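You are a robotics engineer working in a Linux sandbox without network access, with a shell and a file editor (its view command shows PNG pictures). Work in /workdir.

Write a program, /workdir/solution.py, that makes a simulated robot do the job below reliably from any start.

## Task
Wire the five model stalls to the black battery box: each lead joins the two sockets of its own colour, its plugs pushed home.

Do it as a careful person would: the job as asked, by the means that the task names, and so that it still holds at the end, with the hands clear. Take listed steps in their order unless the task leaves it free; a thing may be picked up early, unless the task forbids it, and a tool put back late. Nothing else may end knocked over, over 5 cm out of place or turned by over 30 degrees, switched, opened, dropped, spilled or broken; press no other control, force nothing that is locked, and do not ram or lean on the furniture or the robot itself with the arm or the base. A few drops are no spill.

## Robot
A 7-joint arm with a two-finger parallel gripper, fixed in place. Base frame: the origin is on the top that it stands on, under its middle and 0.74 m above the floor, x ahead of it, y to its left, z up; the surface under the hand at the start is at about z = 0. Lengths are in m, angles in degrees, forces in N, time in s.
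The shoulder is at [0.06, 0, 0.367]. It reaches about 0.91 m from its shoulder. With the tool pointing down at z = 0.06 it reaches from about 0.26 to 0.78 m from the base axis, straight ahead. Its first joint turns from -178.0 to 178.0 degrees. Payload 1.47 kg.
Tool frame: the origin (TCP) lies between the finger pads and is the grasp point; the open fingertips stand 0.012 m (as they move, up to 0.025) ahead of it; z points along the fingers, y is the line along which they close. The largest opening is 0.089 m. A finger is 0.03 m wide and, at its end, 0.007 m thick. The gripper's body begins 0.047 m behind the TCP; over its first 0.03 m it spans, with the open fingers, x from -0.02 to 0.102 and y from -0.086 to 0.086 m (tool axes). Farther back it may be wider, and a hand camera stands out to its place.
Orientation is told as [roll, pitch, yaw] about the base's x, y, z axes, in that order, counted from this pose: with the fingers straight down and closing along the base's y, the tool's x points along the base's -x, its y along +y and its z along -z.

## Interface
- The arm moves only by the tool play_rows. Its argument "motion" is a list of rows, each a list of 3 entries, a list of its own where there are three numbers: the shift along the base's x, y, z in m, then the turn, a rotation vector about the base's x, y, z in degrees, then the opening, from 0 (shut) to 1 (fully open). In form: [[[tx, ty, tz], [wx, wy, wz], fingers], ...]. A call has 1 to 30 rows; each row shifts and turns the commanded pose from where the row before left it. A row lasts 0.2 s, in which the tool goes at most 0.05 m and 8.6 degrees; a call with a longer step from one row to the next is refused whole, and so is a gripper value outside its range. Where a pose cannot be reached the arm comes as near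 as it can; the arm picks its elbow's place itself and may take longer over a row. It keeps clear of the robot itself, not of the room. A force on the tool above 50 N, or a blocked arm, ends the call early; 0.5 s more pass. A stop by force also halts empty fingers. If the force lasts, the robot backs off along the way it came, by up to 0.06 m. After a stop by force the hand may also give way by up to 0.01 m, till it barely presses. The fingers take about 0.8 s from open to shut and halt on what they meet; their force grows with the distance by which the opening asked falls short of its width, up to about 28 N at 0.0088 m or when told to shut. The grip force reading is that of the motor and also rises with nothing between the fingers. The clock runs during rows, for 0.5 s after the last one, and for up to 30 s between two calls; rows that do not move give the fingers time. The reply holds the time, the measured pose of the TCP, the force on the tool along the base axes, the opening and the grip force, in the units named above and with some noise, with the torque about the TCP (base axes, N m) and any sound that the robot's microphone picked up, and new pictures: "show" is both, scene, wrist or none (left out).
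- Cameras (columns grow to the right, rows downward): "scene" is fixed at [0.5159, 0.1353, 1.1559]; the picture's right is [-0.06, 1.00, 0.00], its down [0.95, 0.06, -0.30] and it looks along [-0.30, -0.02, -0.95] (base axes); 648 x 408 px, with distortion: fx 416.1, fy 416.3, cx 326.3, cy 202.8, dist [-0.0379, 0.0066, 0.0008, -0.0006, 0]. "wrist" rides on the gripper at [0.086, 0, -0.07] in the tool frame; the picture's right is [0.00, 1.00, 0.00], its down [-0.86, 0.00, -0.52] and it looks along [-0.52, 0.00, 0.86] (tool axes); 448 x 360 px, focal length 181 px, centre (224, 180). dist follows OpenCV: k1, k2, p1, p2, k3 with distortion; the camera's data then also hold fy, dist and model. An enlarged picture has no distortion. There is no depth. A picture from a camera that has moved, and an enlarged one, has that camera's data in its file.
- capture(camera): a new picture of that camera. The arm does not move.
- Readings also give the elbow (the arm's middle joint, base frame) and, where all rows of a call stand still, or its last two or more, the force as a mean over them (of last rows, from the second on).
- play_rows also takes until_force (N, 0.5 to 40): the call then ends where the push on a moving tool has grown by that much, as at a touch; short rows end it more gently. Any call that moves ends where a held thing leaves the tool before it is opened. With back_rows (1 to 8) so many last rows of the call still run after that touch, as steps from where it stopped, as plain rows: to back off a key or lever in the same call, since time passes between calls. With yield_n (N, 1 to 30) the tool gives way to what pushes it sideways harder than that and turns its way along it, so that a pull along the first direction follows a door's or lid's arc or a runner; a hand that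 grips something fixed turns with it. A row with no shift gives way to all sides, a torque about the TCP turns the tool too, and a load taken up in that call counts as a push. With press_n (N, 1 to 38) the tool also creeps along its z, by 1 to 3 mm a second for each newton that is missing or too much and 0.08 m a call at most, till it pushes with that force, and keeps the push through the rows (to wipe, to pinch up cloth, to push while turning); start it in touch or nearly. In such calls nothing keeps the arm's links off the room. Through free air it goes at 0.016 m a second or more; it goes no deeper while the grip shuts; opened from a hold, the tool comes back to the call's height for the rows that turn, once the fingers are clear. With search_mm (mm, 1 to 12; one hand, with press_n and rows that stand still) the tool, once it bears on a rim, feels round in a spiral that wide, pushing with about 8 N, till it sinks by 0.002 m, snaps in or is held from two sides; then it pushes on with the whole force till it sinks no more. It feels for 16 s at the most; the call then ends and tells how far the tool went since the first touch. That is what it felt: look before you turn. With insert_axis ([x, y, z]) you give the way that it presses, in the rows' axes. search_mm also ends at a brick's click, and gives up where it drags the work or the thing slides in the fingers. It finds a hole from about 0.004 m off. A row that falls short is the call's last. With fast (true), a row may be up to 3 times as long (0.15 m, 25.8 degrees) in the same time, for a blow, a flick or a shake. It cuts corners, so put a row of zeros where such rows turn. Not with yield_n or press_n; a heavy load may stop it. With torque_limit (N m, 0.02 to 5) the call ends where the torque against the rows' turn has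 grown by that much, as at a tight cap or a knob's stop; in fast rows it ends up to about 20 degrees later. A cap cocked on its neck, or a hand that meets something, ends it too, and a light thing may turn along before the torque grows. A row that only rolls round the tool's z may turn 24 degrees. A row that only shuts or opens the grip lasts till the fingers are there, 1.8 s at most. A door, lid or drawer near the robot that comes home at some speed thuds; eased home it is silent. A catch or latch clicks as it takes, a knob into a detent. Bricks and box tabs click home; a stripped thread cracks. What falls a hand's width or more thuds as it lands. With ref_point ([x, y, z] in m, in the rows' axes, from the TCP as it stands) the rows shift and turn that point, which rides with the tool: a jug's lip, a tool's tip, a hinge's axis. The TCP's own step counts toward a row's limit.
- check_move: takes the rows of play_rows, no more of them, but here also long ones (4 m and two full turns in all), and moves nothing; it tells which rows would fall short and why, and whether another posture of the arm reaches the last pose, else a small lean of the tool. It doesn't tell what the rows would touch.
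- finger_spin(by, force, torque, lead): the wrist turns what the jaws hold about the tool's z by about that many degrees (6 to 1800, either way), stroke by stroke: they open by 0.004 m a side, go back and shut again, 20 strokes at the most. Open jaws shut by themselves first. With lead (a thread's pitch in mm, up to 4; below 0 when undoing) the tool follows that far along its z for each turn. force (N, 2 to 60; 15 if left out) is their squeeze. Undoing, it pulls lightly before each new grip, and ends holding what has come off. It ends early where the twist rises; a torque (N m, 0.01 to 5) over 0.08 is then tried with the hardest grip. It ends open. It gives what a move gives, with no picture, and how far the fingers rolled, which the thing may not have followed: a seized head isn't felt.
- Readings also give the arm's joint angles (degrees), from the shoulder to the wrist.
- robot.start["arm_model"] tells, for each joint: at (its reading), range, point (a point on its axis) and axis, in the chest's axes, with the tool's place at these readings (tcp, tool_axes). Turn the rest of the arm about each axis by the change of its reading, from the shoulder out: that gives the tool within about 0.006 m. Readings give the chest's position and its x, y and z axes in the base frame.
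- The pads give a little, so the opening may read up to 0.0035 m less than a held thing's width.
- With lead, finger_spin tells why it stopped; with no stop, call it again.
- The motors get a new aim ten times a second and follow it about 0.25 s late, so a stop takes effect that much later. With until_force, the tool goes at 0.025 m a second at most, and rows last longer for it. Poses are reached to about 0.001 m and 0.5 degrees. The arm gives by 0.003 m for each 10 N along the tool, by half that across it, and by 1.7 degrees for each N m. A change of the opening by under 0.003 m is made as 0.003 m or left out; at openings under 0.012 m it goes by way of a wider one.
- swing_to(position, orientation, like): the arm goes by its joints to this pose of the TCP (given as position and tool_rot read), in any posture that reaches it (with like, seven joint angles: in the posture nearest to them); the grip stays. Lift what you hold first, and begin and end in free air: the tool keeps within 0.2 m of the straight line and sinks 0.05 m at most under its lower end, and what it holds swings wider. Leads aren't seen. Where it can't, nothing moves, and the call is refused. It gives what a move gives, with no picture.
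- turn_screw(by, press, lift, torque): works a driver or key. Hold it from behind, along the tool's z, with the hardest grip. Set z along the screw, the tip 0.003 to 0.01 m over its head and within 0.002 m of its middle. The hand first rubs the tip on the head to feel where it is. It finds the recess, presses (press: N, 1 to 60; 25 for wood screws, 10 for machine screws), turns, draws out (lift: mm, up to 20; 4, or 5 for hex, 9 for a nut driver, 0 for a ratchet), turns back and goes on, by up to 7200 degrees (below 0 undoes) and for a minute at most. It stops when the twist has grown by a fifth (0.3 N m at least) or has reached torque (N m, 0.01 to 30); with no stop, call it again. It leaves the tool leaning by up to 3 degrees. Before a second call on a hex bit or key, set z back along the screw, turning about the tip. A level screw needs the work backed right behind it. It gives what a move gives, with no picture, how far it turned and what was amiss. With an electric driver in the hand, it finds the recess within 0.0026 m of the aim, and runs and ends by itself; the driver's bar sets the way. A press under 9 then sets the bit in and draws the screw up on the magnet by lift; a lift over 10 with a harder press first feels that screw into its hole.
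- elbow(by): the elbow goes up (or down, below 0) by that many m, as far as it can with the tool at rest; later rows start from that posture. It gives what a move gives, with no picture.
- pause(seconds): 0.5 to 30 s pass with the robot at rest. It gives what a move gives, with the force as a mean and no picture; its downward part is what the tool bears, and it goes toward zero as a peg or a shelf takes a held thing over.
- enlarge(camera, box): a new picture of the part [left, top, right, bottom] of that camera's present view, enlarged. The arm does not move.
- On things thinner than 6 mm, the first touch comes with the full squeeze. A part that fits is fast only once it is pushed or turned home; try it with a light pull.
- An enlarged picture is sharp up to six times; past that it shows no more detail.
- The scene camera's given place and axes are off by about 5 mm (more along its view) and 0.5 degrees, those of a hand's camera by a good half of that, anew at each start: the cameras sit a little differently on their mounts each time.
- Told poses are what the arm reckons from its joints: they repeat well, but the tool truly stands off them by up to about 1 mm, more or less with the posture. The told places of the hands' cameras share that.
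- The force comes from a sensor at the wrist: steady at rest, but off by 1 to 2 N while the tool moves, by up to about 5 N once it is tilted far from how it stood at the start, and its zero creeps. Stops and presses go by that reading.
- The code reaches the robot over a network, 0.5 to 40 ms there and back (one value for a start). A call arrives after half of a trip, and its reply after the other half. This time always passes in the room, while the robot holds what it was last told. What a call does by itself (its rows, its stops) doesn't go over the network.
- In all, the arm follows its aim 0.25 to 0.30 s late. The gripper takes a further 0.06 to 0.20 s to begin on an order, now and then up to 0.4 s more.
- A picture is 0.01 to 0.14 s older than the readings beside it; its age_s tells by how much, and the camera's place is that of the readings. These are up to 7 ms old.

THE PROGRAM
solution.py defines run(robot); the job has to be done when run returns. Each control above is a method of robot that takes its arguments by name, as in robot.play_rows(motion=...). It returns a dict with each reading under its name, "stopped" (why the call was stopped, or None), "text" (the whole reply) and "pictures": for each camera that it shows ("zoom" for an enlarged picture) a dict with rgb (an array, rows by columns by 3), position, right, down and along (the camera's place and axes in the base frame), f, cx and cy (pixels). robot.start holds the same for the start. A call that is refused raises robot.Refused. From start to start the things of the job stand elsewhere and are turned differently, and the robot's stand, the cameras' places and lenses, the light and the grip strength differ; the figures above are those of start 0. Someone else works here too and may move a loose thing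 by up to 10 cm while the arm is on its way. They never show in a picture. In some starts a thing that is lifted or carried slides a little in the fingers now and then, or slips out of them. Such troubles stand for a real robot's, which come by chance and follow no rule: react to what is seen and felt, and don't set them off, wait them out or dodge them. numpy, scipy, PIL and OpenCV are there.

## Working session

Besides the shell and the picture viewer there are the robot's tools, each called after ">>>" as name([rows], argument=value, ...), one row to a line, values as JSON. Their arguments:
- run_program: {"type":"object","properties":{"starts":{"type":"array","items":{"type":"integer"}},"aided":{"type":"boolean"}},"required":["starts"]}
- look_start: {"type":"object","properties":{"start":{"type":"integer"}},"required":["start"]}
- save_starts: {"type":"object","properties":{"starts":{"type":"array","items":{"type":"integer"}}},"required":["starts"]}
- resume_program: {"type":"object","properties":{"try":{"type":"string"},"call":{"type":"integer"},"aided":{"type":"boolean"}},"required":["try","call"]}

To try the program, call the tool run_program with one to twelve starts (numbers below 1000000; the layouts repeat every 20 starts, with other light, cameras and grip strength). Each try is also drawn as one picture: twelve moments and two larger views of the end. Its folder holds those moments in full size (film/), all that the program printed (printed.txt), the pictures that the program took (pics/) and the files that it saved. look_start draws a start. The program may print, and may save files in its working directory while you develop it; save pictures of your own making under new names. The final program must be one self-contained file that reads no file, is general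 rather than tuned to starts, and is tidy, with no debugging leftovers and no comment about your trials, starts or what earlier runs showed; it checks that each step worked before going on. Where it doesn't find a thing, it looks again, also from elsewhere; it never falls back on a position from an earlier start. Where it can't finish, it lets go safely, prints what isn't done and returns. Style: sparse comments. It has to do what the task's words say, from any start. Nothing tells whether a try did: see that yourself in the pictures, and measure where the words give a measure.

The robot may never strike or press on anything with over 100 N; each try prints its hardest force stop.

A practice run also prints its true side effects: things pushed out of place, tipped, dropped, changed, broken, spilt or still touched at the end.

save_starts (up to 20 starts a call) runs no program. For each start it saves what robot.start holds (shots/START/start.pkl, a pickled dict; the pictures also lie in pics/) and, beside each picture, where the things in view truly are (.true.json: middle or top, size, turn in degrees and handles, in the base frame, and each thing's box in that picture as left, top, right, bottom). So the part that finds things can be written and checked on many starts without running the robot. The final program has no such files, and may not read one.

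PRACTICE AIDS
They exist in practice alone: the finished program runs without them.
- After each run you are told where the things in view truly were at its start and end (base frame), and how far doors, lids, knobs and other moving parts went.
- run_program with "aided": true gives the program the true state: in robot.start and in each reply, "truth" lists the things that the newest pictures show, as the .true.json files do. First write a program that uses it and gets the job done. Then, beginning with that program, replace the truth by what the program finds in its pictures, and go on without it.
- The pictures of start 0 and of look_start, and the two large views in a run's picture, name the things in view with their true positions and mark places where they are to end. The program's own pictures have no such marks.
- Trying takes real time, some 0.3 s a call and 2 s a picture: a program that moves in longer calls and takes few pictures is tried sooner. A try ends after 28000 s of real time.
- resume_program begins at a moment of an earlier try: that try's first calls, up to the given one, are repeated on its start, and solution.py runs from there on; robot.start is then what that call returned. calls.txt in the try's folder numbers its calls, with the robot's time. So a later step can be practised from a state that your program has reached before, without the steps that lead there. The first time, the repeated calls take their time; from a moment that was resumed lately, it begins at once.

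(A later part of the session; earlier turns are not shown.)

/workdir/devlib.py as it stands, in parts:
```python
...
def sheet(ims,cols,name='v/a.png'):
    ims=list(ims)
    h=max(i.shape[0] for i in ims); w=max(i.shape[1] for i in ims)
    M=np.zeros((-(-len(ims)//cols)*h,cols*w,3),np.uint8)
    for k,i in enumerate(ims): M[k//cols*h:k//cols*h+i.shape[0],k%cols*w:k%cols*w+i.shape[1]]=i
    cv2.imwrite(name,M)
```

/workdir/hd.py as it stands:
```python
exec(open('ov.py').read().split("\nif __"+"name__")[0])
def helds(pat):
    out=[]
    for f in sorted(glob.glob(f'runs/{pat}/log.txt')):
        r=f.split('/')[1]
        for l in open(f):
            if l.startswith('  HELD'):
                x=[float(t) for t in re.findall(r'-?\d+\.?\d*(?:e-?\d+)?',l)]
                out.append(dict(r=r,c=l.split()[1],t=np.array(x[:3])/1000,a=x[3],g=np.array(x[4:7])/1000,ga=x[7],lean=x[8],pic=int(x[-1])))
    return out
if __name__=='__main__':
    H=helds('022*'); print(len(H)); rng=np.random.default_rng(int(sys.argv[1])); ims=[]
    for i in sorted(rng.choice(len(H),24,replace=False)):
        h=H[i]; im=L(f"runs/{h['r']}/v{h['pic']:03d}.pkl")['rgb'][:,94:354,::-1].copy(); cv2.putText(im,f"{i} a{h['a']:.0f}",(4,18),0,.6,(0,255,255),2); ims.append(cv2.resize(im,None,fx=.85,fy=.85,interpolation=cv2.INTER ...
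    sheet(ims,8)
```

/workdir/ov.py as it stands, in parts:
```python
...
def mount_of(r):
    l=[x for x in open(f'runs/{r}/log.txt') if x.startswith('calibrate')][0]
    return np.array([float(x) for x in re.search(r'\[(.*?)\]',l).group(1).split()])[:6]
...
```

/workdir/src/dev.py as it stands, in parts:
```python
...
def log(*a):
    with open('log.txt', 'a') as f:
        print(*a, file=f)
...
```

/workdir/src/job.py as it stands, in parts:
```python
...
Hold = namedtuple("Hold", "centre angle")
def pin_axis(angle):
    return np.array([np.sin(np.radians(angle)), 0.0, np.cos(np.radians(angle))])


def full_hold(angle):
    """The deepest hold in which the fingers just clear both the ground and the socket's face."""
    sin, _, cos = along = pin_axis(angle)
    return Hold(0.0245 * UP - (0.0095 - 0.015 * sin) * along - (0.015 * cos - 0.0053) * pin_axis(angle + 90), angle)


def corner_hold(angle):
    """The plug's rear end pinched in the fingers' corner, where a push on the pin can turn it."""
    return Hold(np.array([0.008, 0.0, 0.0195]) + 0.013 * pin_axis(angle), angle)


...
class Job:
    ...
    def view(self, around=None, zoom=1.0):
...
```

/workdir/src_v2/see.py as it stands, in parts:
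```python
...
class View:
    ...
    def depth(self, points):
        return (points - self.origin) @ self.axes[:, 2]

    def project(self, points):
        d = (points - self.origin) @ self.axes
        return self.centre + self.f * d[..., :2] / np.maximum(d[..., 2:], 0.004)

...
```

View /workdir/v/a.png

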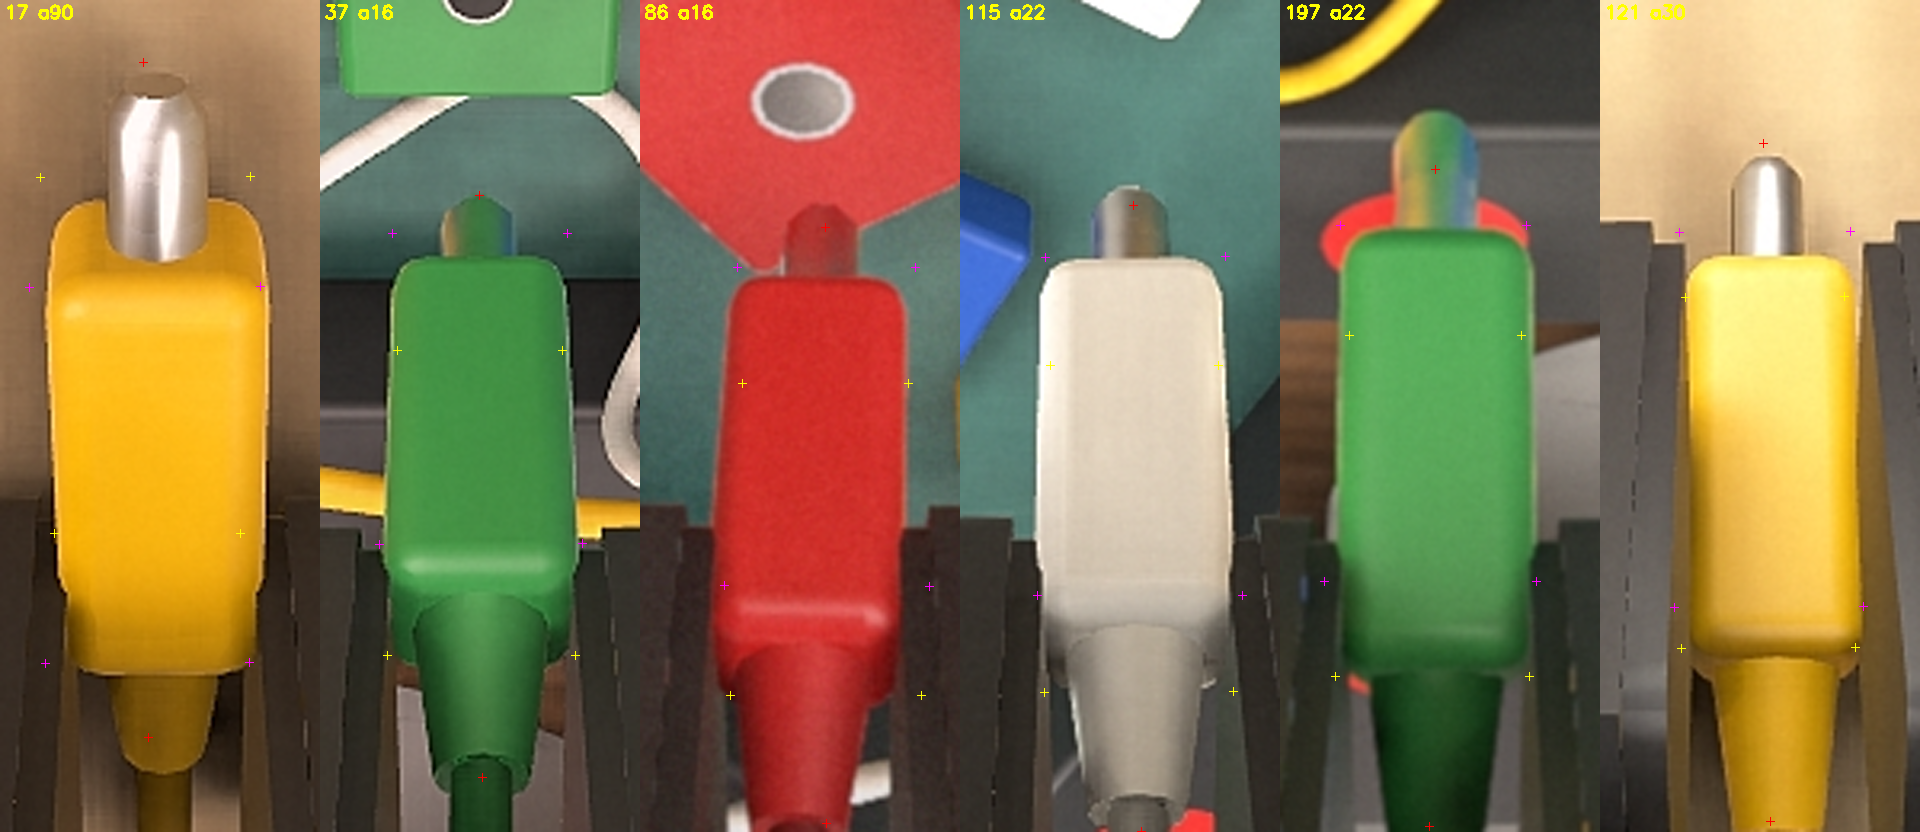

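```bash
cd /workdir && cp -r src src_v3 && cat > t17.py <<'E'
exec(open('hd.py').read().split("\nif __"+"name__")[0])
G=dict(front=13.,rear=13.,half=6.,rho=1.8,pin=2.4,tip=23.,tipr=1.4,base=3.6,end=25.,endr=2.4,cable=1.65)
def edges(front_seen,G=G):
    """s, n, y, radius (mm), normal in picture (deg from up), weight"""
    g=type('g',(),G); k=g.half-g.rho; n=-k if front_seen else k; f=g.front-g.rho; r=g.rho-g.rear
    E=[(f,n,y,g.rho,0,2) for y in (3.0,3.6,4.2)]+[(f,n,k,g.rho,45,2)]
    E+=[(s,k,k,g.rho,90,1) for s in (-7,-3,1,5,9)]
    E+=[(r,-n,k,g.rho,135,1.5),(r,-n,k,g.rho,180,1.5)]
    E+=[(s,0,0,g.pin,90,.7) for s in (18,20)]
    m=1 if front_seen else -1
    E+=[(g.tip,-m*g.tipr,.4,0,0,1.5),(g.tip-1.2,0,0,(g.pin+g.tipr)/2+.1,67.5,1)]
    E+=[(-g.rear-t*(g.end-g.rear),0,0,g.base+t*(g.endr-g.base),90,1) for t in (.45,.65,.85)]
    E+=[(-g.end,m*g.endr*np.cos(a),g.endr*np.sin(a),0,an,2) for a,an in ((.95,135),(1.3,112.5))]
    if not front_seen:
        E+=[(f,n,y,g.rho,0,1) for y in (.6,1.7)]
        E+=[(-g.rear,g.base*np.cos(a),g.base*np.sin(a),0,an,.7) for a,an in ((.15,0),(.6,22.5))]
        E+=[(-g.end,g.endr*np.cos(a),g.endr*np.sin(a),0,an,.7) for a,an in ((.15,0),(.6,22.5))]
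    E=np.array(E,float); E=np.vstack([E,E*[1,1,-1,1,-1,1]]); E[:,:4]/=1000
    return E
def edge_maps(rgb):
    im=cv2.GaussianBlur(np.sqrt(np.float32(rgb)/255+.03),(0,0),.9)
    gx,gy=cv2.Sobel(im,-1,1,0),cv2.Sobel(im,-1,0,1)
    mag=np.sqrt((gx**2+gy**2).sum(2)); norm=cv2.dilate(mag,np.ones((5,5)))+.12
    out=[]
    for a in np.radians(np.arange(8)*22.5):
        along=np.linalg.norm(gx*np.sin(a)-gy*np.cos(a),axis=2); across=np.linalg.norm(gx*np.cos(a)+gy*np.sin(a),axis=2)
        out.append(np.float32((along-.7*across)/norm))
    return np.vstack(out)
def score(view,maps,X,G=G):
    """X: n x 4 (x,y,z,angle)"""
    out=np.zeros(len(X))
    for front in (False,True):
        sel=(X[:,3]>54)==front
        if not sel.any(): continue
        E=edges(front,G); x=X[sel]; a=np.radians(x[:,3:]); s,c=np.sin(a),np.cos(a)
        P=np.stack([x[:,:1]+E[:,0]*s+E[:,1]*c,x[:,1:2]+E[:,2],x[:,2:3]+E[:,0]*c-E[:,1]*s],-1)
        d=(view.tcp-view.origin+P@view.tool.T)@view.axes; an=np.radians(E[:,4])
        px=view.centre+view.f*(d[...,:2]+E[:,3:4]*np.c_[np.sin(an),-np.cos(an)])/d[...,2:]
        h=len(view.rgb); v=np.clip(px[...,1],0,h-1)+h*(np.round(E[:,4]/22.5)%8)
        out[sel]=cv2.remap(maps,np.float32(px[...,0]),np.float32(v),cv2.INTER_LINEAR)@E[:,5]/E[:,5].sum()
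    return out
def fit(view,hold,span,G=G,maps=None,spread=.002,W=.02):
    maps=edge_maps(view.rgb) if maps is None else maps
    rear=hold.centre-.013*pin_axis(hold.angle); best=np.array([0,0,0,hold.angle]); ray=pin_axis(-40.); up=pin_axis(50.)
    for steps,counts,blur in (((.0004,.0005,.002,2.5),(10,2,1,int(span/2.5)),1.2),((.0001,.00015,.0005,.7),(4,3,4,5),0)):
        x=best+np.stack(np.meshgrid(*[s*np.arange(-n,n+1) for s,n in zip(steps,counts)]),-1).reshape(-1,4)
        c=rear+x[:,:1]*up+x[:,1:2]*[0,1,0]+x[:,2:3]*ray+.013*np.c_[np.sin(np.radians(x[:,3])),0*x[:,3],np.cos(np.radians(x[:,3]))]
        sc=score(view,cv2.GaussianBlur(maps,(0,0),blur) if blur else maps,np.c_[c,x[:,3]],G)
        k=np.argmax(sc-W*((x[:,0]**2+x[:,2]**2)/spread**2+((x[:,3]-hold.angle)/span)**2)); best=x[k]
    return Hold(c[k],best[3]),sc[k]
def prior(h):
    if h['t'][0]<-.002 and h['t'][2]<.03: return full_hold(30.)._replace(centre=np.array([-.0083,0,.0268])),10,'F'
    return (corner_hold(90.),20,'C') if h['a']>75 else (corner_hold(35.),35,'P')
def show(v,hd,txt,G=G):
    K=3; im=cv2.resize(v.rgb[40:320,180:268,::-1],None,fx=K,fy=K,interpolation=cv2.INTER_CUBIC); E=edges(hd.angle>54,G)
    P=hd.centre+E[:,:1]*pin_axis(hd.angle)+E[:,1:2]*pin_axis(hd.angle+90)+E[:,2:3]*[0,1,0]; W=v.tcp+P@v.tool.T; an=np.radians(E[:,4])
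    px=v.project(W)+v.f*E[:,3:4]*np.c_[np.sin(an),-np.cos(an)]/v.depth(W)[:,None]
    for p in px: cv2.circle(im,tuple(np.int32(((p-[180,40]+.5)*K-.5)*4).tolist()),7,(255,0,255),-1,cv2.LINE_AA,2)
    cv2.putText(im,txt,(2,16),0,.5,(0,255,255),2); return im
def truth_angle(h,est):
    return min([h['a'],-h['a']-2*h['lean']],key=lambda x:abs(x-est))
if __name__=='__main__':
    H=helds('022*'); ims=[]; R=[]
    for i in (map(int,sys.argv[1:]) if sys.argv[1:] else range(len(H))):
        h=H[i]; v=V(f"runs/{h['r']}/v{h['pic']:03d}.pkl",mount_of(h['r'])); p,span,kind=prior(h)
        t0=time.time(); hd,sc=fit(v,p,span); ta=truth_angle(h,hd.angle); e=(hd.centre-h['t'])*1000
        R.append((i,kind,sc,hd.angle,hd.angle-ta,e@pin_axis(54.),e[1],e@pin_axis(-36.),h['t'],ta))
        if sys.argv[1:]: ims.append(show(v,hd,f"{i} {hd.angle:.0f}/{ta:.0f} s{sc:.2f} {e[0]:.1f},{e[2]:.1f}"))
    if ims: sheet(ims,7)
    else:
        pickle.dump(R,open('v/R.pkl','wb'))
        for kind in 'FCP':
            A=np.array([r[2:8] for r in R if r[1]==kind]); print(kind,len(A),'score,a,da,du,dy,dd'); print(np.percentile(A,[5,25,50,75,95],axis=0).round(2))
        print([(r[0],r[1],round(r[2],2),round(r[4])) for r in R if abs(r[4])>5 or abs(r[5])>1.5],time.time()-t0)
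E
python3 t17.py; python3 t17.py 17 37 86 115 197 121 165
```

```text
F 83 score,a,da,du,dy,dd
[[ 0.31 25.7  -3.98 -1.12 -0.9  -1.13]
 [ 0.37 27.9  -1.95 -0.36 -0.35 -0.16]
 [ 0.4  28.6  -1.1   0.08  0.2   0.34]
 [ 0.44 30.   -0.15  0.35  0.6   0.85]
 [ 0.47 33.56  3.42  1.6   1.34  1.79]]
C 39 score,a,da,du,dy,dd
[[  0.34  85.27  -5.45  -4.2   -0.78  -1.98]
 [  0.37  91.25   0.05  -2.78  -0.25  -0.89]
 [  0.4   93.2    1.4   -0.8    0.25  -0.3 ]
 [  0.45  99.65   9.    -0.44   0.8    0.7 ]
 [  0.5  102.57  12.55  -0.1    1.31   1.5 ]]
P 102 score,a,da,du,dy,dd
[[  0.19   1.46 -24.06  -1.19  -1.05  -4.98]
 [  0.32  13.6   -2.87  -0.36  -0.4    0.25]
 [  0.42  18.2   -0.8   -0.01   0.28   1.03]
 [  0.46  28.5    0.4    0.58   0.74   2.25]
 [  0.51  61.36  36.73  13.61   1.59   7.86]]
[(6, 'P', np.float64(0.23), 67), (8, 'C', np.float64(0.31), 13), (15, 'F', np.float64(0.31), -5), (16, 'F', np.float64(0.37), -2), (28, 'C', np.float64(0.37), -11), (29, 'P', np.float64(0.43), -25), (30, 'P', np.float64(0.4), -24), (35, 'C', np.float64(0.36), 10), (43, 'F', np.float64(0.31), 4), (44, 'F', np.float64(0.33), -2), (45, 'C', np.float64(0.37), -5), (46, 'C', np.float64(0.43), -9), (50, 'P', np.float64(0.09), 3), (51, 'P', np.float64(0.16), -11), (52, 'P', np.float64(0.18), 0), (53, 'P', np.float64(0.12), 7), (54, 'P', np.float64(0.33), 12), (55, 'P', np.float64(0.16), 29), (56, 'P', np.float64(0.27), -26), (57, 'P', np.float64(0.24), -32), (70, 'P', np.float64(0.3), 30), (71, 'P', np.float64(0.5), -6), (78, 'F', np.float64(0.37), 8), (87, 'P', np.float64(0.21), -23), (91, 'F', np.float64(0.3), -4), (92, 'C', np.float64(0.34), 10), (107, 'P', np.float64(0.23), -9), (112, 'C', np.float64(0.39), 9), (113, 'C', np.float64(0.44), 9), (117, 'P', np.float64(0.29), -14), (118, 'P', np.float64(0.38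), -14), (119, 'P', np.float64(0.31), -12), (120, 'P', np.float64(0.27), -16), (135, 'C', np.float64(0.35), 12), (136, 'C', np.float64(0.39), 11), (140, 'P', np.float64(0.23), -3), (141, 'P', np.float64(0.24), -25), (142, 'P', np.float64(0.19), 37), (143, 'P', np.float64(0.2), 30), (148, 'C', np.float64(0.29), 15), (149, 'P', np.float64(0.41), 10), (150, 'P', np.float64(0.38), -15), (154, 'P', np.float64(0.41), -17), (157, 'F', np.float64(0.26), -7), (173, 'P', np.float64(0.46), -7), (174, 'P', np.float64(0.47), -6), (179, 'C', np.float64(0.36), 12), (180, 'C', np.float64(0.35), 11), (184, 'P', np.float64(0.21), 47), (185, 'P', np.float64(0.21), 97), (186, 'P', np.float64(0.19), 107), (187, 'P', np.float64(0.23), 45), (195, 'P', np.float64(0.42), -27), (196, 'P', np.float64(0.52), 9), (200, 'P', np.float64(0.41), -16), (202, 'P', np.float64(0.41), -15), (203, 'P', np.float64(0.42), -11), (207, 'F', np.float64(0.34), 6), (208, 'C', np.float64(0.35), 12), (213, 'P', np.float64(0.19), -14), (217, 'F', np.float64(0.34), 0)] 0.10275030136108398
```

View /workdir/v/a.png

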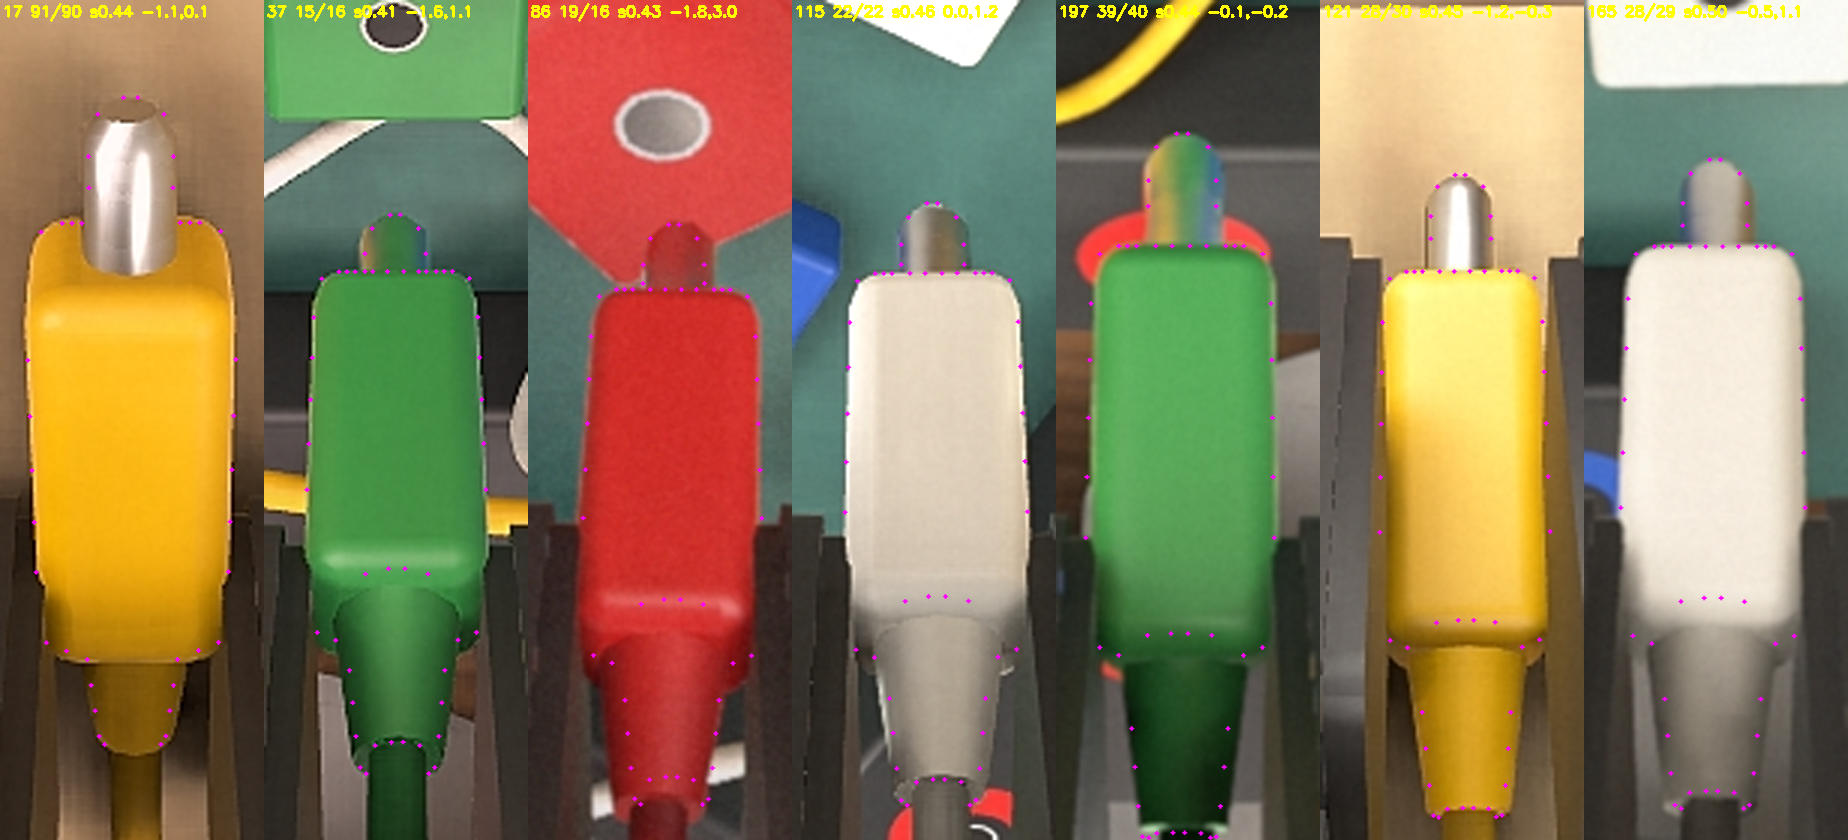

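```bash
cd /workdir && cat > t18.py <<'E'
exec(open('t17.py').read().split("\nif __"+"name__")[0])
from scipy.optimize import minimize
H=helds('022*'); R=L('v/R.pkl'); D=[]
for r in R:
    if (r[2]>.38 and abs(r[4])<4 and abs(r[5])<1.5) or (r[1]=='C' and abs(r[9]-90)<2):
        h=H[r[0]]; v=V(f"runs/{h['r']}/v{h['pic']:03d}.pkl",mount_of(h['r'])); D.append((v,edge_maps(v.rgb),h['t'],r[9],r[6]/1000))
D=D[::2]; print(len(D))
def total(G,show=False):
    T=0; out=[]
    for v,m,t,a,y in D:
        x=np.stack(np.meshgrid(np.arange(-12,13)*1e-4,[-2e-4,-1e-4,0,1e-4,2e-4],[-.001,0,.001],[-.7,0,.7]),-1).reshape(-1,4)
        c=t*[1,0,1]+[0,t[1]+y,0]+x[:,:1]*pin_axis(54.)+x[:,1:2]*[0,1,0]+x[:,2:3]*pin_axis(-36.)
        s=score(v,m,np.c_[c,a+x[:,3]],G); T+=s.max(); out.append(x[s.argmax()])
    if show: print(np.mean(out,0))
    return T/len(D)
G.update(rear=14.,end=25.,base=4.,endr=2.7,pin=2.5,rho=2.2)
best=total(G); print(best)
for step in (.3,.15):
  for rep in range(2):
    for k in G:
        if k=='cable': continue
        for d in (step,-step):
            while True:
                g=dict(G); g[k]+=d; s=total(g)
                if s>best: best=s; G.update(g)
                else: break
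  print(round(best,3),{k:round(x,2) for k,x in G.items()},flush=True)
total(G,True)
E
time python3 t18.py
```

```text
73
0.44803006892847297
0.465 {'front': 13.3, 'rear': 14.0, 'half': 6.0, 'rho': 2.5, 'pin': 2.5, 'tip': 23.0, 'tipr': 1.1, 'base': 4.3, 'end': 24.4, 'endr': 2.7, 'cable': 1.65}
0.467 {'front': 13.3, 'rear': 14.0, 'half': 6.0, 'rho': 2.5, 'pin': 2.5, 'tip': 22.85, 'tipr': 1.1, 'base': 4.3, 'end': 24.4, 'endr': 2.7, 'cable': 1.65}
[-0.0003  0.     -0.      0.2014]
real	0m26.924s
user	0m25.614s
sys	0m1.599s
```

```bash
cd /workdir && sed -i 's/^G=dict(.*/G=dict(front=13.05,rear=14.2,half=6.,rho=2.5,pin=2.5,tip=22.7,tipr=1.1,base=4.3,end=24.65,endr=2.7,cable=1.65)/' t17.py && python3 t17.py | cut -c1-1500; python3 - <<'E'
exec(open('/workdir/t17.py').read().split("\nif __"+"name__")[0])
R=L('v/R.pkl')
print([(r[0],round(r[9]),*((r[8]-.013*pin_axis(r[9]))*1000).round()[::2].astype(int).tolist()) for r in R if r[1]!='F'])
E
```

```text
F 83 score,a,da,du,dy,dd
[[ 0.31 26.4  -3.79 -0.82 -0.92 -2.11]
 [ 0.38 28.5  -1.5  -0.13 -0.25 -0.66]
 [ 0.44 29.6  -0.7   0.21  0.35  0.67]
 [ 0.47 31.1   0.4   0.57  0.85  1.26]
 [ 0.49 36.4   5.22  1.69  1.44  1.86]]
C 39 score,a,da,du,dy,dd
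[[  0.36  88.29  -1.76  -4.01  -0.93  -1.79]
 [  0.42  90.    -0.1   -0.73  -0.2   -0.73]
 [  0.5   90.7    0.2   -0.24   0.1   -0.48]
 [  0.53  95.15   0.9    0.02   0.82  -0.02]
 [  0.59 101.87  11.87   0.39   1.44   0.55]]
P 102 score,a,da,du,dy,dd
[[  0.19   3.2  -17.25  -1.11  -1.2   -4.88]
 [  0.34  14.48  -1.25  -0.23  -0.35  -0.16]
 [  0.46  19.65   0.3    0.25   0.1    0.54]
 [  0.51  30.2    1.17   0.92   0.64   1.51]
 [  0.57  60.75  40.11  12.77   1.54   7.46]]
[(3, 'F', np.float64(0.39), -2), (6, 'P', np.float64(0.25), 68), (8, 'C', np.float64(0.36), 11), (26, 'F', np.float64(0.36), 8), (29, 'P', np.float64(0.41), -27), (30, 'P', np.float64(0.36), -50), (35, 'C', np.float64(0.33), 13), (43, 'F', np.float64(0.31), 4), (44, 'F', np.float64(0.31), -1), (50, 'P', np.float64(0.1), 5), (51, 'P', np.float64(0.16), -13), (52, 'P', np.float64(0.2), 0), (53, 'P', np.float64(0.11), 18), (54, 'P', np.float64(0.36), 21), (55, 'P', np.float64(0.16), 13), (56, 'P', np.float64(0.28), -28), (57, 'P', np.float64(0.21), -26), (70, 'P', np.float64(0.3), 35), (78, 'F', np.float64(0.38), 9), (87, 'P', np.float64(0.22), 11), (90, 'F', np.float64(0.4), 5), (91, 'F', np.float64(0.34), 8), (107, 'P', np.float64(0.21), 14), (117, 'P', np.float64(0.3), -13), (118, 'P', np.float64(0.41), -12), (119, 'P', np.float64(0.34), -11), (120, 'P', np.float64(0.25), -16), (124, 'F', np.float64(0.37), 2), (140, 'P', np.float64(0.26), -4), (141, 'P', np.float64(0.26), -30), (142, 'P', np.float64(0.22), 59), (143, 'P', np.float64(0.23), 30), (149, 'P', np.float64(0.47), -13), (150, 'P', np.float64(0.45), 22), (154, 'P', np.float64(0.45), -8), (158, 'F', np.float64(0.3), -5), (178, 'F', np.float64(0.4), 10), (180, 'C', np.float64(0.36), 12), (184, 'P', np.float64(0.2), 52), (185, 'P', np.float64(0.19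), 97), (186, 'P', np.float64(0.18), 40), (187, 'P', np.float64(0.2), 44), (198, 'P', np.float64(0.51), -6), (200, 'P', np.float64(0.35), -15), (201, 'P', np.float64(0.38), -17)
[(4, 100, 10, 21), (5, 100, 9, 21), (6, -66, 32, 14), (7, 88, 10, 21), (8, 90, 10, 21), (9, 32, 9, 20), (10, 32, 10, 20), (11, 32, 9, 20), (12, 33, 9, 20), (17, 90, 10, 20), (18, 90, 9, 20), (19, 26, 8, 19), (20, 26, 9, 20), (21, 26, 10, 20), (22, 28, 9, 20), (27, 100, 11, 21), (28, 102, 11, 21), (29, 81, 10, 21), (30, 81, 9, 19), (35, 90, 11, 20), (36, 92, 11, 20), (37, 16, 11, 20), (38, 16, 10, 21), (39, 16, 11, 21), (40, 18, 10, 21), (45, 90, 10, 20), (46, 90, 9, 20), (47, 19, 10, 20), (48, 19, 10, 20), (49, 19, 9, 19), (50, 25, 2, 4), (51, 12, 5, 3), (52, 12, 5, 3), (53, 16, 4, 3), (54, 30, -12, 20), (55, 36, -12, 20), (56, 36, -12, 20), (57, 36, -11, 20), (58, 90, 10, 20), (59, 93, 10, 20), (60, 19, 9, 20), (61, 19, 9, 19), (62, 19, 10, 19), (63, 19, 10, 19), (68, 90, 7, 20), (69, 90, 8, 19), (70, -21, 24, 9), (71, 63, 9, 21), (72, 64, 8, 21), (73, 25, 7, 20), (74, 25, 7, 21), (79, 90, 10, 20), (80, 90, 10, 19), (81, 18, 8, 19), (82, 18, 9, 19), (83, 18, 9, 19), (84, 20, 9, 17), (85, 23, 9, 17), (86, 22, 9, 17), (87, 43, -1, 12), (92, 90, 11, 20), (93, 92, 10, 20), (94, 16, 11, 20), (95, 16, 10, 20), (96, 16, 9, 20), (97, 15, 10, 20), (102, 90, 10, 20), (103, 90, 10, 20), (104, 21, 9, 20), (105, 21, 9, 19), (106, 21, 9, 19), (107, 22, 8, 15), (112, 88, 9, 20), (113, 88, 8, 19), (114, 22, 9, 20), (115, 22, 9, 19), (116, 22, 9, 19), (117, 13, 5, 11), (118, 15, 5, 11), (119, 14, 5, 11), (120, 15, 5, 11), (125, 90, 9, 20), (126, 90, 8, 21), (127, 12, 9, 19), (128, 13, 8, 19), (129, 12, 8, 19), (130, 15, 8, 18), (135, 90, 10, 20), (136, 90, 9, 20), (137, 10, 9, 21), (138, 10, 10, 21), (139, 10, 10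, 21), (140, 28, 1, 14), (141, 62, -5, 19), (142, -5, 8, 12), (143, -5, 8, 12), (148, 90, 9, 20), (149, 60, 9, 21), (150, 10, 18, 14), (151, 18, 9, 20), (152, 18, 9, 21), (153, 18, 9, 21), (154, 18, 9, 21), (163, 90, 8, 20), (164, 90, 8, 20), (165, 29, 8, 19), (166, 29, 7, 19), (171, 100, 10, 21), (172, 100, 10, 21), (173, 69, 8, 21), (174, 69, 7, 20), (179, 90, 10, 20), (180, 90, 11, 20), (181, 14, 11, 20), (182, 14, 10, 20), (183, 14, 10, 20), (184, -41, 15, 13), (185, -41, 13, 12), (186, -40, 14, 12), (187, -39, 14, 12), (195, 62, 7, 20), (196, 62, 8, 20), (197, 40, 8, 20), (198, 40, 8, 20), (199, 40, 9, 20), (200, 34, 7, 18), (201, 35, 7, 18), (202, 32, 7, 18), (203, 32, 7, 16), (208, 90, 10, 20), (209, 90, 11, 20), (210, 18, 11, 20), (211, 18, 10, 20), (212, 17, 10, 20), (213, 69, 0, 12), (218, 90, 10, 20), (219, 90, 9, 20), (220, 13, 10, 20), (221, 13, 9, 20), (222, 13, 10, 20), (223, 9, 10, 19)]
```

```bash
cd /workdir && python3 t17.py 8 29 35 149 150 154 180 198 26 78 178 173 195 71 && python3 - <<'E'
import cv2
a=cv2.imread('/workdir/v/a.png'); h=a.shape[0]//2
import numpy as np
cv2.imwrite('/workdir/v/a.png',cv2.resize(np.hstack([a[:h],a[h:]]),None,fx=.53,fy=.53,interpolation=cv2.INTER_AREA))
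E
```

```text
(no output)
```

View /workdir/v/a.png

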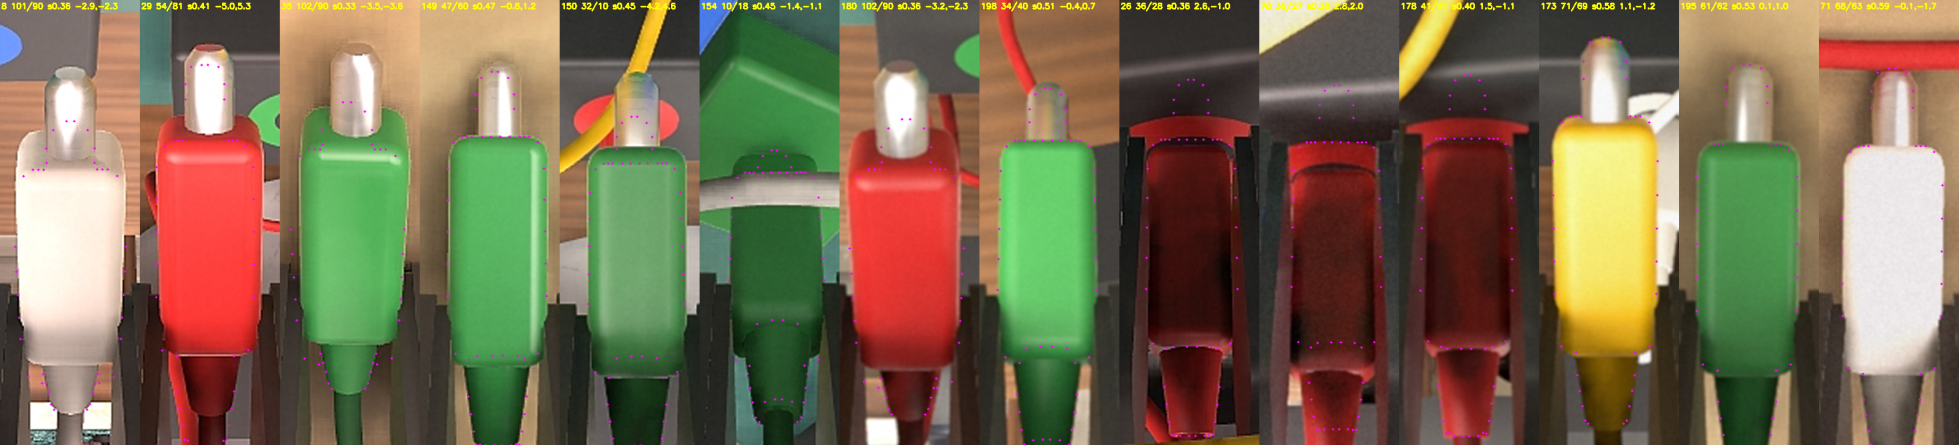

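```bash
cd /workdir && python3 - <<'E'
s=open('t17.py').read()
s=s.replace("(((.0004,.0005,.002,2.5),(10,2,1,int(span/2.5)),1.2),((.0001,.00015,.0005,.7),(4,3,4,5),0))","(((.0003,.0004,.0015,1.6),(11,3,1,int(span/1.6)),3),((.0001,.00013,.0005,.6),(4,3,3,5),1))")
s=s.replace("cv2.GaussianBlur(maps,(0,0),blur) if blur else maps","cv2.dilate(maps,np.ones((blur,blur)))")
s=s.replace("return (corner_hold(90.),20,'C') if h['a']>75 else (corner_hold(35.),35,'P')","ch=lambda a:Hold(np.array([.0093,0,.02])+.013*pin_axis(a),a)\n    return (ch(90.),20,'C') if h['a']>85 else (ch(45.),45,'P')")
s=s.replace("(g.tip,-m*g.tipr,.4,0,0,1.5),(g.tip-1.2,0,0,(g.pin+g.tipr)/2+.1,67.5,1)","(g.tip,-m*g.tipr,.4,0,0,2),(g.tip-1.0,0,0,(g.pin+g.tipr)/2,67.5,1.5)")
s=s.replace("for i in (map(int,sys.argv[1:]) if sys.argv[1:] else range(len(H))):","bad=[6,50,51,52,53,54,55,56,57,87,107,117,118,119,120,140,141,142,143,184,185,186,187,213]\n    for i in (map(int,sys.argv[1:]) if sys.argv[1:] else [i for i in range(len(H)) if i not in bad and not (abs(H[i]['a']+H[i]['lean'])<8 and i+1<len(H) and H[i+1]['c']+H[i+1]['r']==H[i+1]['c']+H[i+1]['r'] and H[i+1]['lean']>-1)]):")
s=s.replace("[(r[0],r[1],round(r[2],2),round(r[4])) for","[(r[0],r[1],round(float(r[2]),2),round(r[4]),round(float(r[5]),1)) for")
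open('t17.py','w').write(s)
E
python3 t17.py | cut -c1-1500
```

```text
F 66 score,a,da,du,dy,dd
[[ 0.34 26.25 -3.73 -0.97 -0.81 -1.93]
 [ 0.42 28.45 -1.6  -0.45 -0.4  -0.1 ]
 [ 0.44 29.4  -0.6   0.02  0.36  0.88]
 [ 0.48 30.6   0.2   0.37  0.82  1.4 ]
 [ 0.5  32.75  1.    0.74  1.42  1.91]]
C 39 score,a,da,du,dy,dd
[[  0.39  87.94  -0.5   -1.06  -0.79  -1.77]
 [  0.44  90.    -0.15  -0.65  -0.16  -1.2 ]
 [  0.49  90.6    0.5   -0.19   0.07  -0.83]
 [  0.52  91.7    1.    -0.01   0.75  -0.13]
 [  0.6  100.26   1.53   0.45   1.5    0.56]]
P 69 score,a,da,du,dy,dd
[[ 0.37 11.44 -6.66 -0.8  -0.92 -2.09]
 [ 0.47 16.2  -0.8  -0.25 -0.33 -0.73]
 [ 0.5  18.8   0.2   0.05  0.17 -0.03]
 [ 0.53 28.    0.7   0.46  0.63  0.63]
 [ 0.57 72.24  3.8   1.04  1.33  3.16]]
[(26, 'F', 0.35, 8, 1.5), (43, 'F', 0.3, -2, -2.1), (149, 'P', 0.48, 6, -0.3), (150, 'P', 0.48, 7, -0.1), (195, 'P', 0.5, -7, 1.1), (198, 'P', 0.5, -6, 0.1), (200, 'P', 0.35, -16, 0.6), (201, 'P', 0.37, -18, 2.0), (202, 'P', 0.39, -16, 1.0)] 0.13570308685302734
```

```bash
cd /workdir && python3 t17.py 199 200 201 202 149 150 43
```

```text
(no output)
```

View /workdir/v/a.png

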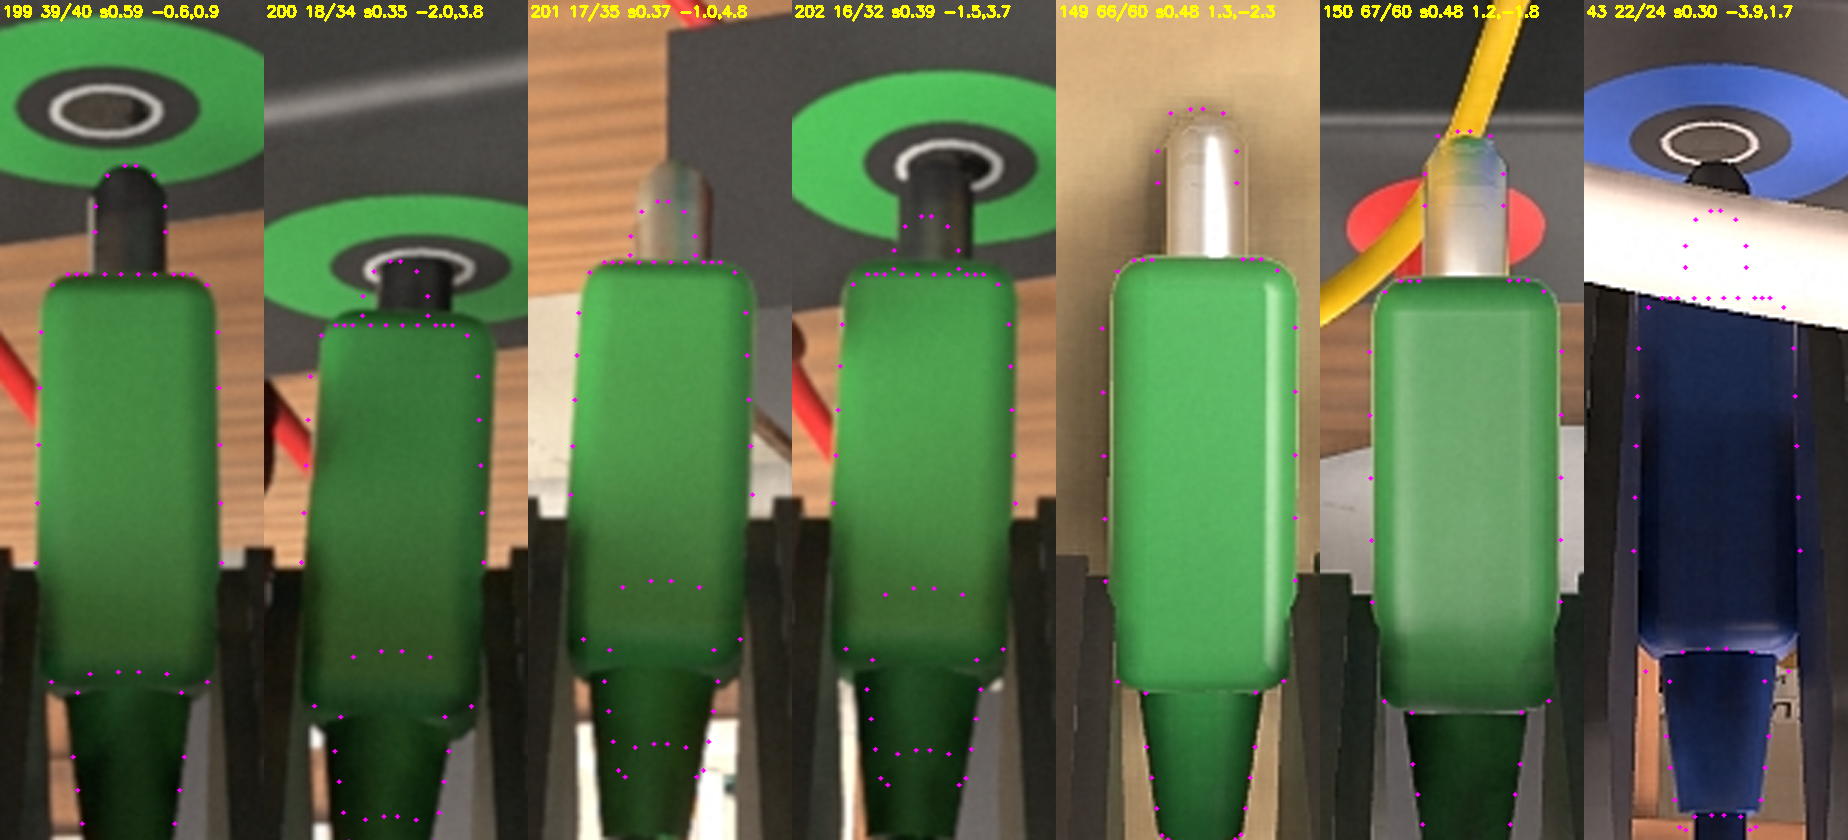

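```bash
cd /workdir && python3 - <<'E'
import glob,re,numpy as np
num=lambda s:[float(x) for x in re.findall(r'-?\d+\.?\d*(?:e-?\d+)?',s)]
for f in sorted(glob.glob('runs/022*/log.txt')):
    L=open(f).read().splitlines()
    for i,l in enumerate(L):
        if l.startswith('contact'):
            F=lambda s:np.array(num(re.findall(r'\[[^\]]*\]',s)[2]))
            held=[x for x in L[:i] if x.startswith('  HELD')][-1]; x=num(held)
            d=F(L[i-1])-F(L[i-2]); s=''
            k=i+1; out=[]
            while L[k].startswith(('  #','SEARCH','push')) and 'pic' not in L[k]:
                if L[k].startswith('SEARCH'): out.append('S'+str(num(L[k])[:3]))
                if L[k].startswith('push'): out.append('p'+str(num(L[k])[1:4])+'F'+str((F(L[k-1])-F(L[i-2])).round().astype(int).tolist())); break
                k+=1
            print(f[9:-8][-2:],'F' if x[0]<0 else 'P',num(l)[:3],d.round(1),*out)
E
grep -h -A3 SEARCH runs/022_start0/log.txt | head -8 | cut -c1-250
```

```text
t0 F [0.7, 0.3, -4.6] [-0.2  0.5 -0.2] p[0.8, 0.0, -9.8]F[0, 0, 1]
t0 P [-0.3, -0.7, -2.1] [0.2 0.9 2.2] p[0.7, -0.6, -9.9]F[2, 1, 0]
t0 F [0.1, 0.1, -4.1] [-0.1 -0.6 -1.9] p[1.8, 0.7, -5.5]F[2, 0, 2]
t0 P [0.0, -0.8, -2.6] [-0.1 -0.3  1.8] p[0.2, -0.5, -9.6]F[3, 0, -1]
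t0 F [-1.0, 0.6, -1.1] [-0.2  0.5  0.4] S[0.3, 2.8, -6.1] p[0.8, 2.3, -10.0]F[0, 0, 1]
t0 F [0.1, 0.3, -0.3] [0.4 0.1 0.2] S[2.1, -0.5, -5.2] p[2.5, -0.4, -6.6]F[0, 0, 2]
t0 P [0.3, -0.5, -2.9] [ 0.9  0.1 -1.3] p[1.4, -0.3, -9.4]F[3, 1, 0]
t0 F [0.3, 0.6, -0.0] [0.2 0.3 0.9] S[-0.1, 1.1, -4.4] p[0.8, 0.6, -10.0]F[0, 0, 1]
t0 P [-0.3, -0.3, -1.4] [-0.4 -0.5  2. ] S[4.0, 0.7, -7.0] p[6.0, 0.5, -13.2]F[-8, 9, 28]
t0 P [1.3, 0.5, 0.1] [0.6 0.8 0.8] S[1.2, 1.8, -4.2] p[1.1, 1.8, -8.8]F[0, 0, 2]
12 F [0.9, 0.3, -4.0] [ 0.1 -0.4 -2.7] p[1.0, 0.5, -10.0]F[0, -1, 1]
12 P [-0.2, -0.8, -3.2] [-0.3 -0.3 -0.2] p[0.8, -0.1, -10.0]F[1, 1, 0]
12 F [-1.2, -0.6, -4.7] [ 0.3  0.2 -3.3] p[-0.1, -0.6, -10.0]F[-1, 0, 1]
12 F [1.0, -0.3, -0.9] [ 0.3 -0.4  1.3] S[-1.0, -2.3, -4.6] p[-0.4, -1.8, -9.5]F[3, 1, -8]
12 P [-0.2, 0.2, -0.7] [-0.2 -0.5  1. ] S[-4.8, -4.8, -5.0]
12 P [-0.2, -0.3, -0.9] [-0.6 -0.3  1.2] S[3.6, 0.6, -5.2] p[5.7, 4.6, -7.4]F[-4, 2, 2]
12 F [2.4, 1.9, -0.4] [-0.1 -0.6  1.1] S[1.1, 1.0, -5.1] p[1.4, 0.8, -10.6]F[0, -1, 1]
12 P [0.5, 0.1, -3.4] [-0.4 -0.6 -1.8] p[0.7, 0.3, -9.5]F[0, -1, 1]
12 F [1.4, 0.0, -1.0] [0.1 3.1 1.7] S[2.2, 1.7, -5.4] p[2.4, 2.0, -6.5]F[-1, 0, 2]
12 P [0.0, -0.1, -1.5] [ 0.1 -1.   1.9] S[-2.5, 0.2, -6.3] p[-1.0, 0.1, -13.4]F[1, -1, 0]
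t4 F [0.1, -0.1, -4.0] [ 0.   1.1 -0.7] p[0.4, 0.5, -9.2]F[0, 2, 1]
t4 P [0.4, -1.0, -0.6] [-0.1  0.1  0. ] S[2.1, 0.2, -7.0] p[2.8, -1.6, -8.7]F[-2, -1, 1]
t4 P [-0.1, 0.9, -3.6] [ 0.2 -0.3 -1.5] p[-0.3, 0.6, -9.9]F[-1, 0, 0]
t4 F [1.4, 0.5, -0.2] [0.6 0.3 2.1] S[0.0, 0.5, -6.0] p[0.1, 0.9, -10.1]F[0, -1, 1]
t4 P [0.3, -0.7, -2.5] [-0.7  0.1  2.3] p[-0.3, -0.5, -9.8]F[-1, 1, 1]
t4 F [-0.4, 1.1, -1.6] [-0.3 -0.3  2.5] S[2.0, -0.2, -5.5] p[1.5, -0.1, -10.7]F[1, -2, 1]
t4 P [0.5, 0.1, -0.3] [-0.1 -0.1  0.2] S[2.4, 2.4, -8.5] p[2.9, 3.1, -8.6]F[-2, 1, 3]
t4 P [0.1, 0.9, 0.2] [-0.1 -0.6 -0.3] S[-2.3, -0.4, -9.9] p[-2.0, -0.4, -10.1]F[0, 0, 1]
t4 F [-1.1, 1.2, -3.7] [ 0.5  0.8 -3.6] p[-0.4, 1.3, -9.7]F[0, 2, 1]
t4 P [0.7, -0.5, -4.7] [-1.2  0.1  5.5] p[0.5, -0.4, -10.1]F[0, 0, 0]
t4 F [0.7, -1.1, -0.9] [-0.1  0.5  0.5] S[1.2, 0.1, -8.3] p[1.2, 0.4, -10.4]F[0, 0, 2]
t7 F [0.9, 0.1, -3.5] [ 0.2  0.1 -1. ] p[1.1, 0.2, -10.3]F[2, 1, 0]
t7 F [0.2, 0.8, -2.9] [-0.1  0.   0. ] p[0.6, 1.1, -9.7]F[0, 0, 1]
t7 F [-0.0, 0.9, -4.0] [ 0.8  0.8 -1.1] p[0.1, 0.8, -9.2]F[2, 1, 1]
t7 P [0.6, 0.1, -1.6] [-0.7 -0.2  3. ] S[1.2, 5.2, -7.8] p[4.9, 9.2, -8.2]F[0, 1, 4]
t7 P [-0.5, -1.2, -0.5] [0.  0.  0.1] S[-0.1, 0.5, -4.8] p[-0.6, 0.1, -7.7]F[-1, 1, -4]
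t7 F [0.2, 1.0, -0.4] [ 0.4 -0.4  1.1] S[-0.1, 1.0, -0.9]
t7 F [1.4, -0.7, -0.3] [ 0.1 -0.1  0.6] S[0.5, -0.5, -0.3]
t7 P [0.1, 0.4, -0.8] [0.2 0.2 0.5] S[6.8, 1.7, -6.7]
t7 P [4.1, 1.7, -0.1] [-0.2  0.   0.4] S[-7.8, -0.9, -5.9]
t7 F [1.4, 0.7, -0.7] [0.3 0.  0.3] S[-5.2, 1.1, -5.3] p[-4.8, 0.7, -5.9]F[-1, 0, 4]
t7 P [-0.6, -0.4, -1.2] [ 0.1 -0.4 -0.1] S[-25.8, 3.7, -31.1]
t7 F [0.1, -1.1, -0.5] [-0.1  0.3  0.3] S[2.8, 0.4, -5.3] p[2.8, 0.4, -8.5]F[0, 0, -7]
t7 P [-0.1, -0.4, -4.3] [ 0.1  0.4 -2. ] p[0.9, 0.5, -7.1]F[-1, 3, 3]
SEARCH [ 0.3  2.8 -6.1]  stopped in row 10: it sank and bears again, or is held from two sides; the commanded pose 
  # 322 play_ {'until_force': 20} 530.5 [0.2259, -0.0556, 0.0764] [-21   5   5 165  -7  36   2] 0.012 [0.2, -0.5, -0.4] snap stopped in row 11: the force on the tool changed by as much as was asked; the commanded po
push 20 [  0.8   2.3 -10. ] snap
  # 323 play_ {'until_force': 22} 532.8 [0.2261, -0.0558, 0.0763] [-21   5   5 165  -8  36   2] 0.012 [1.7, 0.2, -0.6]  stopped in row 8: the force on the tool changed by as much as was asked; the commanded pos
--
SEARCH [ 2.1 -0.5 -5.2]  stopped in row 10: it sank and bears again, or is held from two sides; the commanded pose 
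  # 451 play_ {'until_force': 20} 713.2 [0.2287, 0.0473, 0.0761] [-18  11  23 160   6  43   7] 0.012 [0.4, 0.0, 0.3]  stopped in row 8: the force on the tool changed by as much as was asked; the commanded pos
push 20 [ 2.5 -0.4 -6.6] 
```

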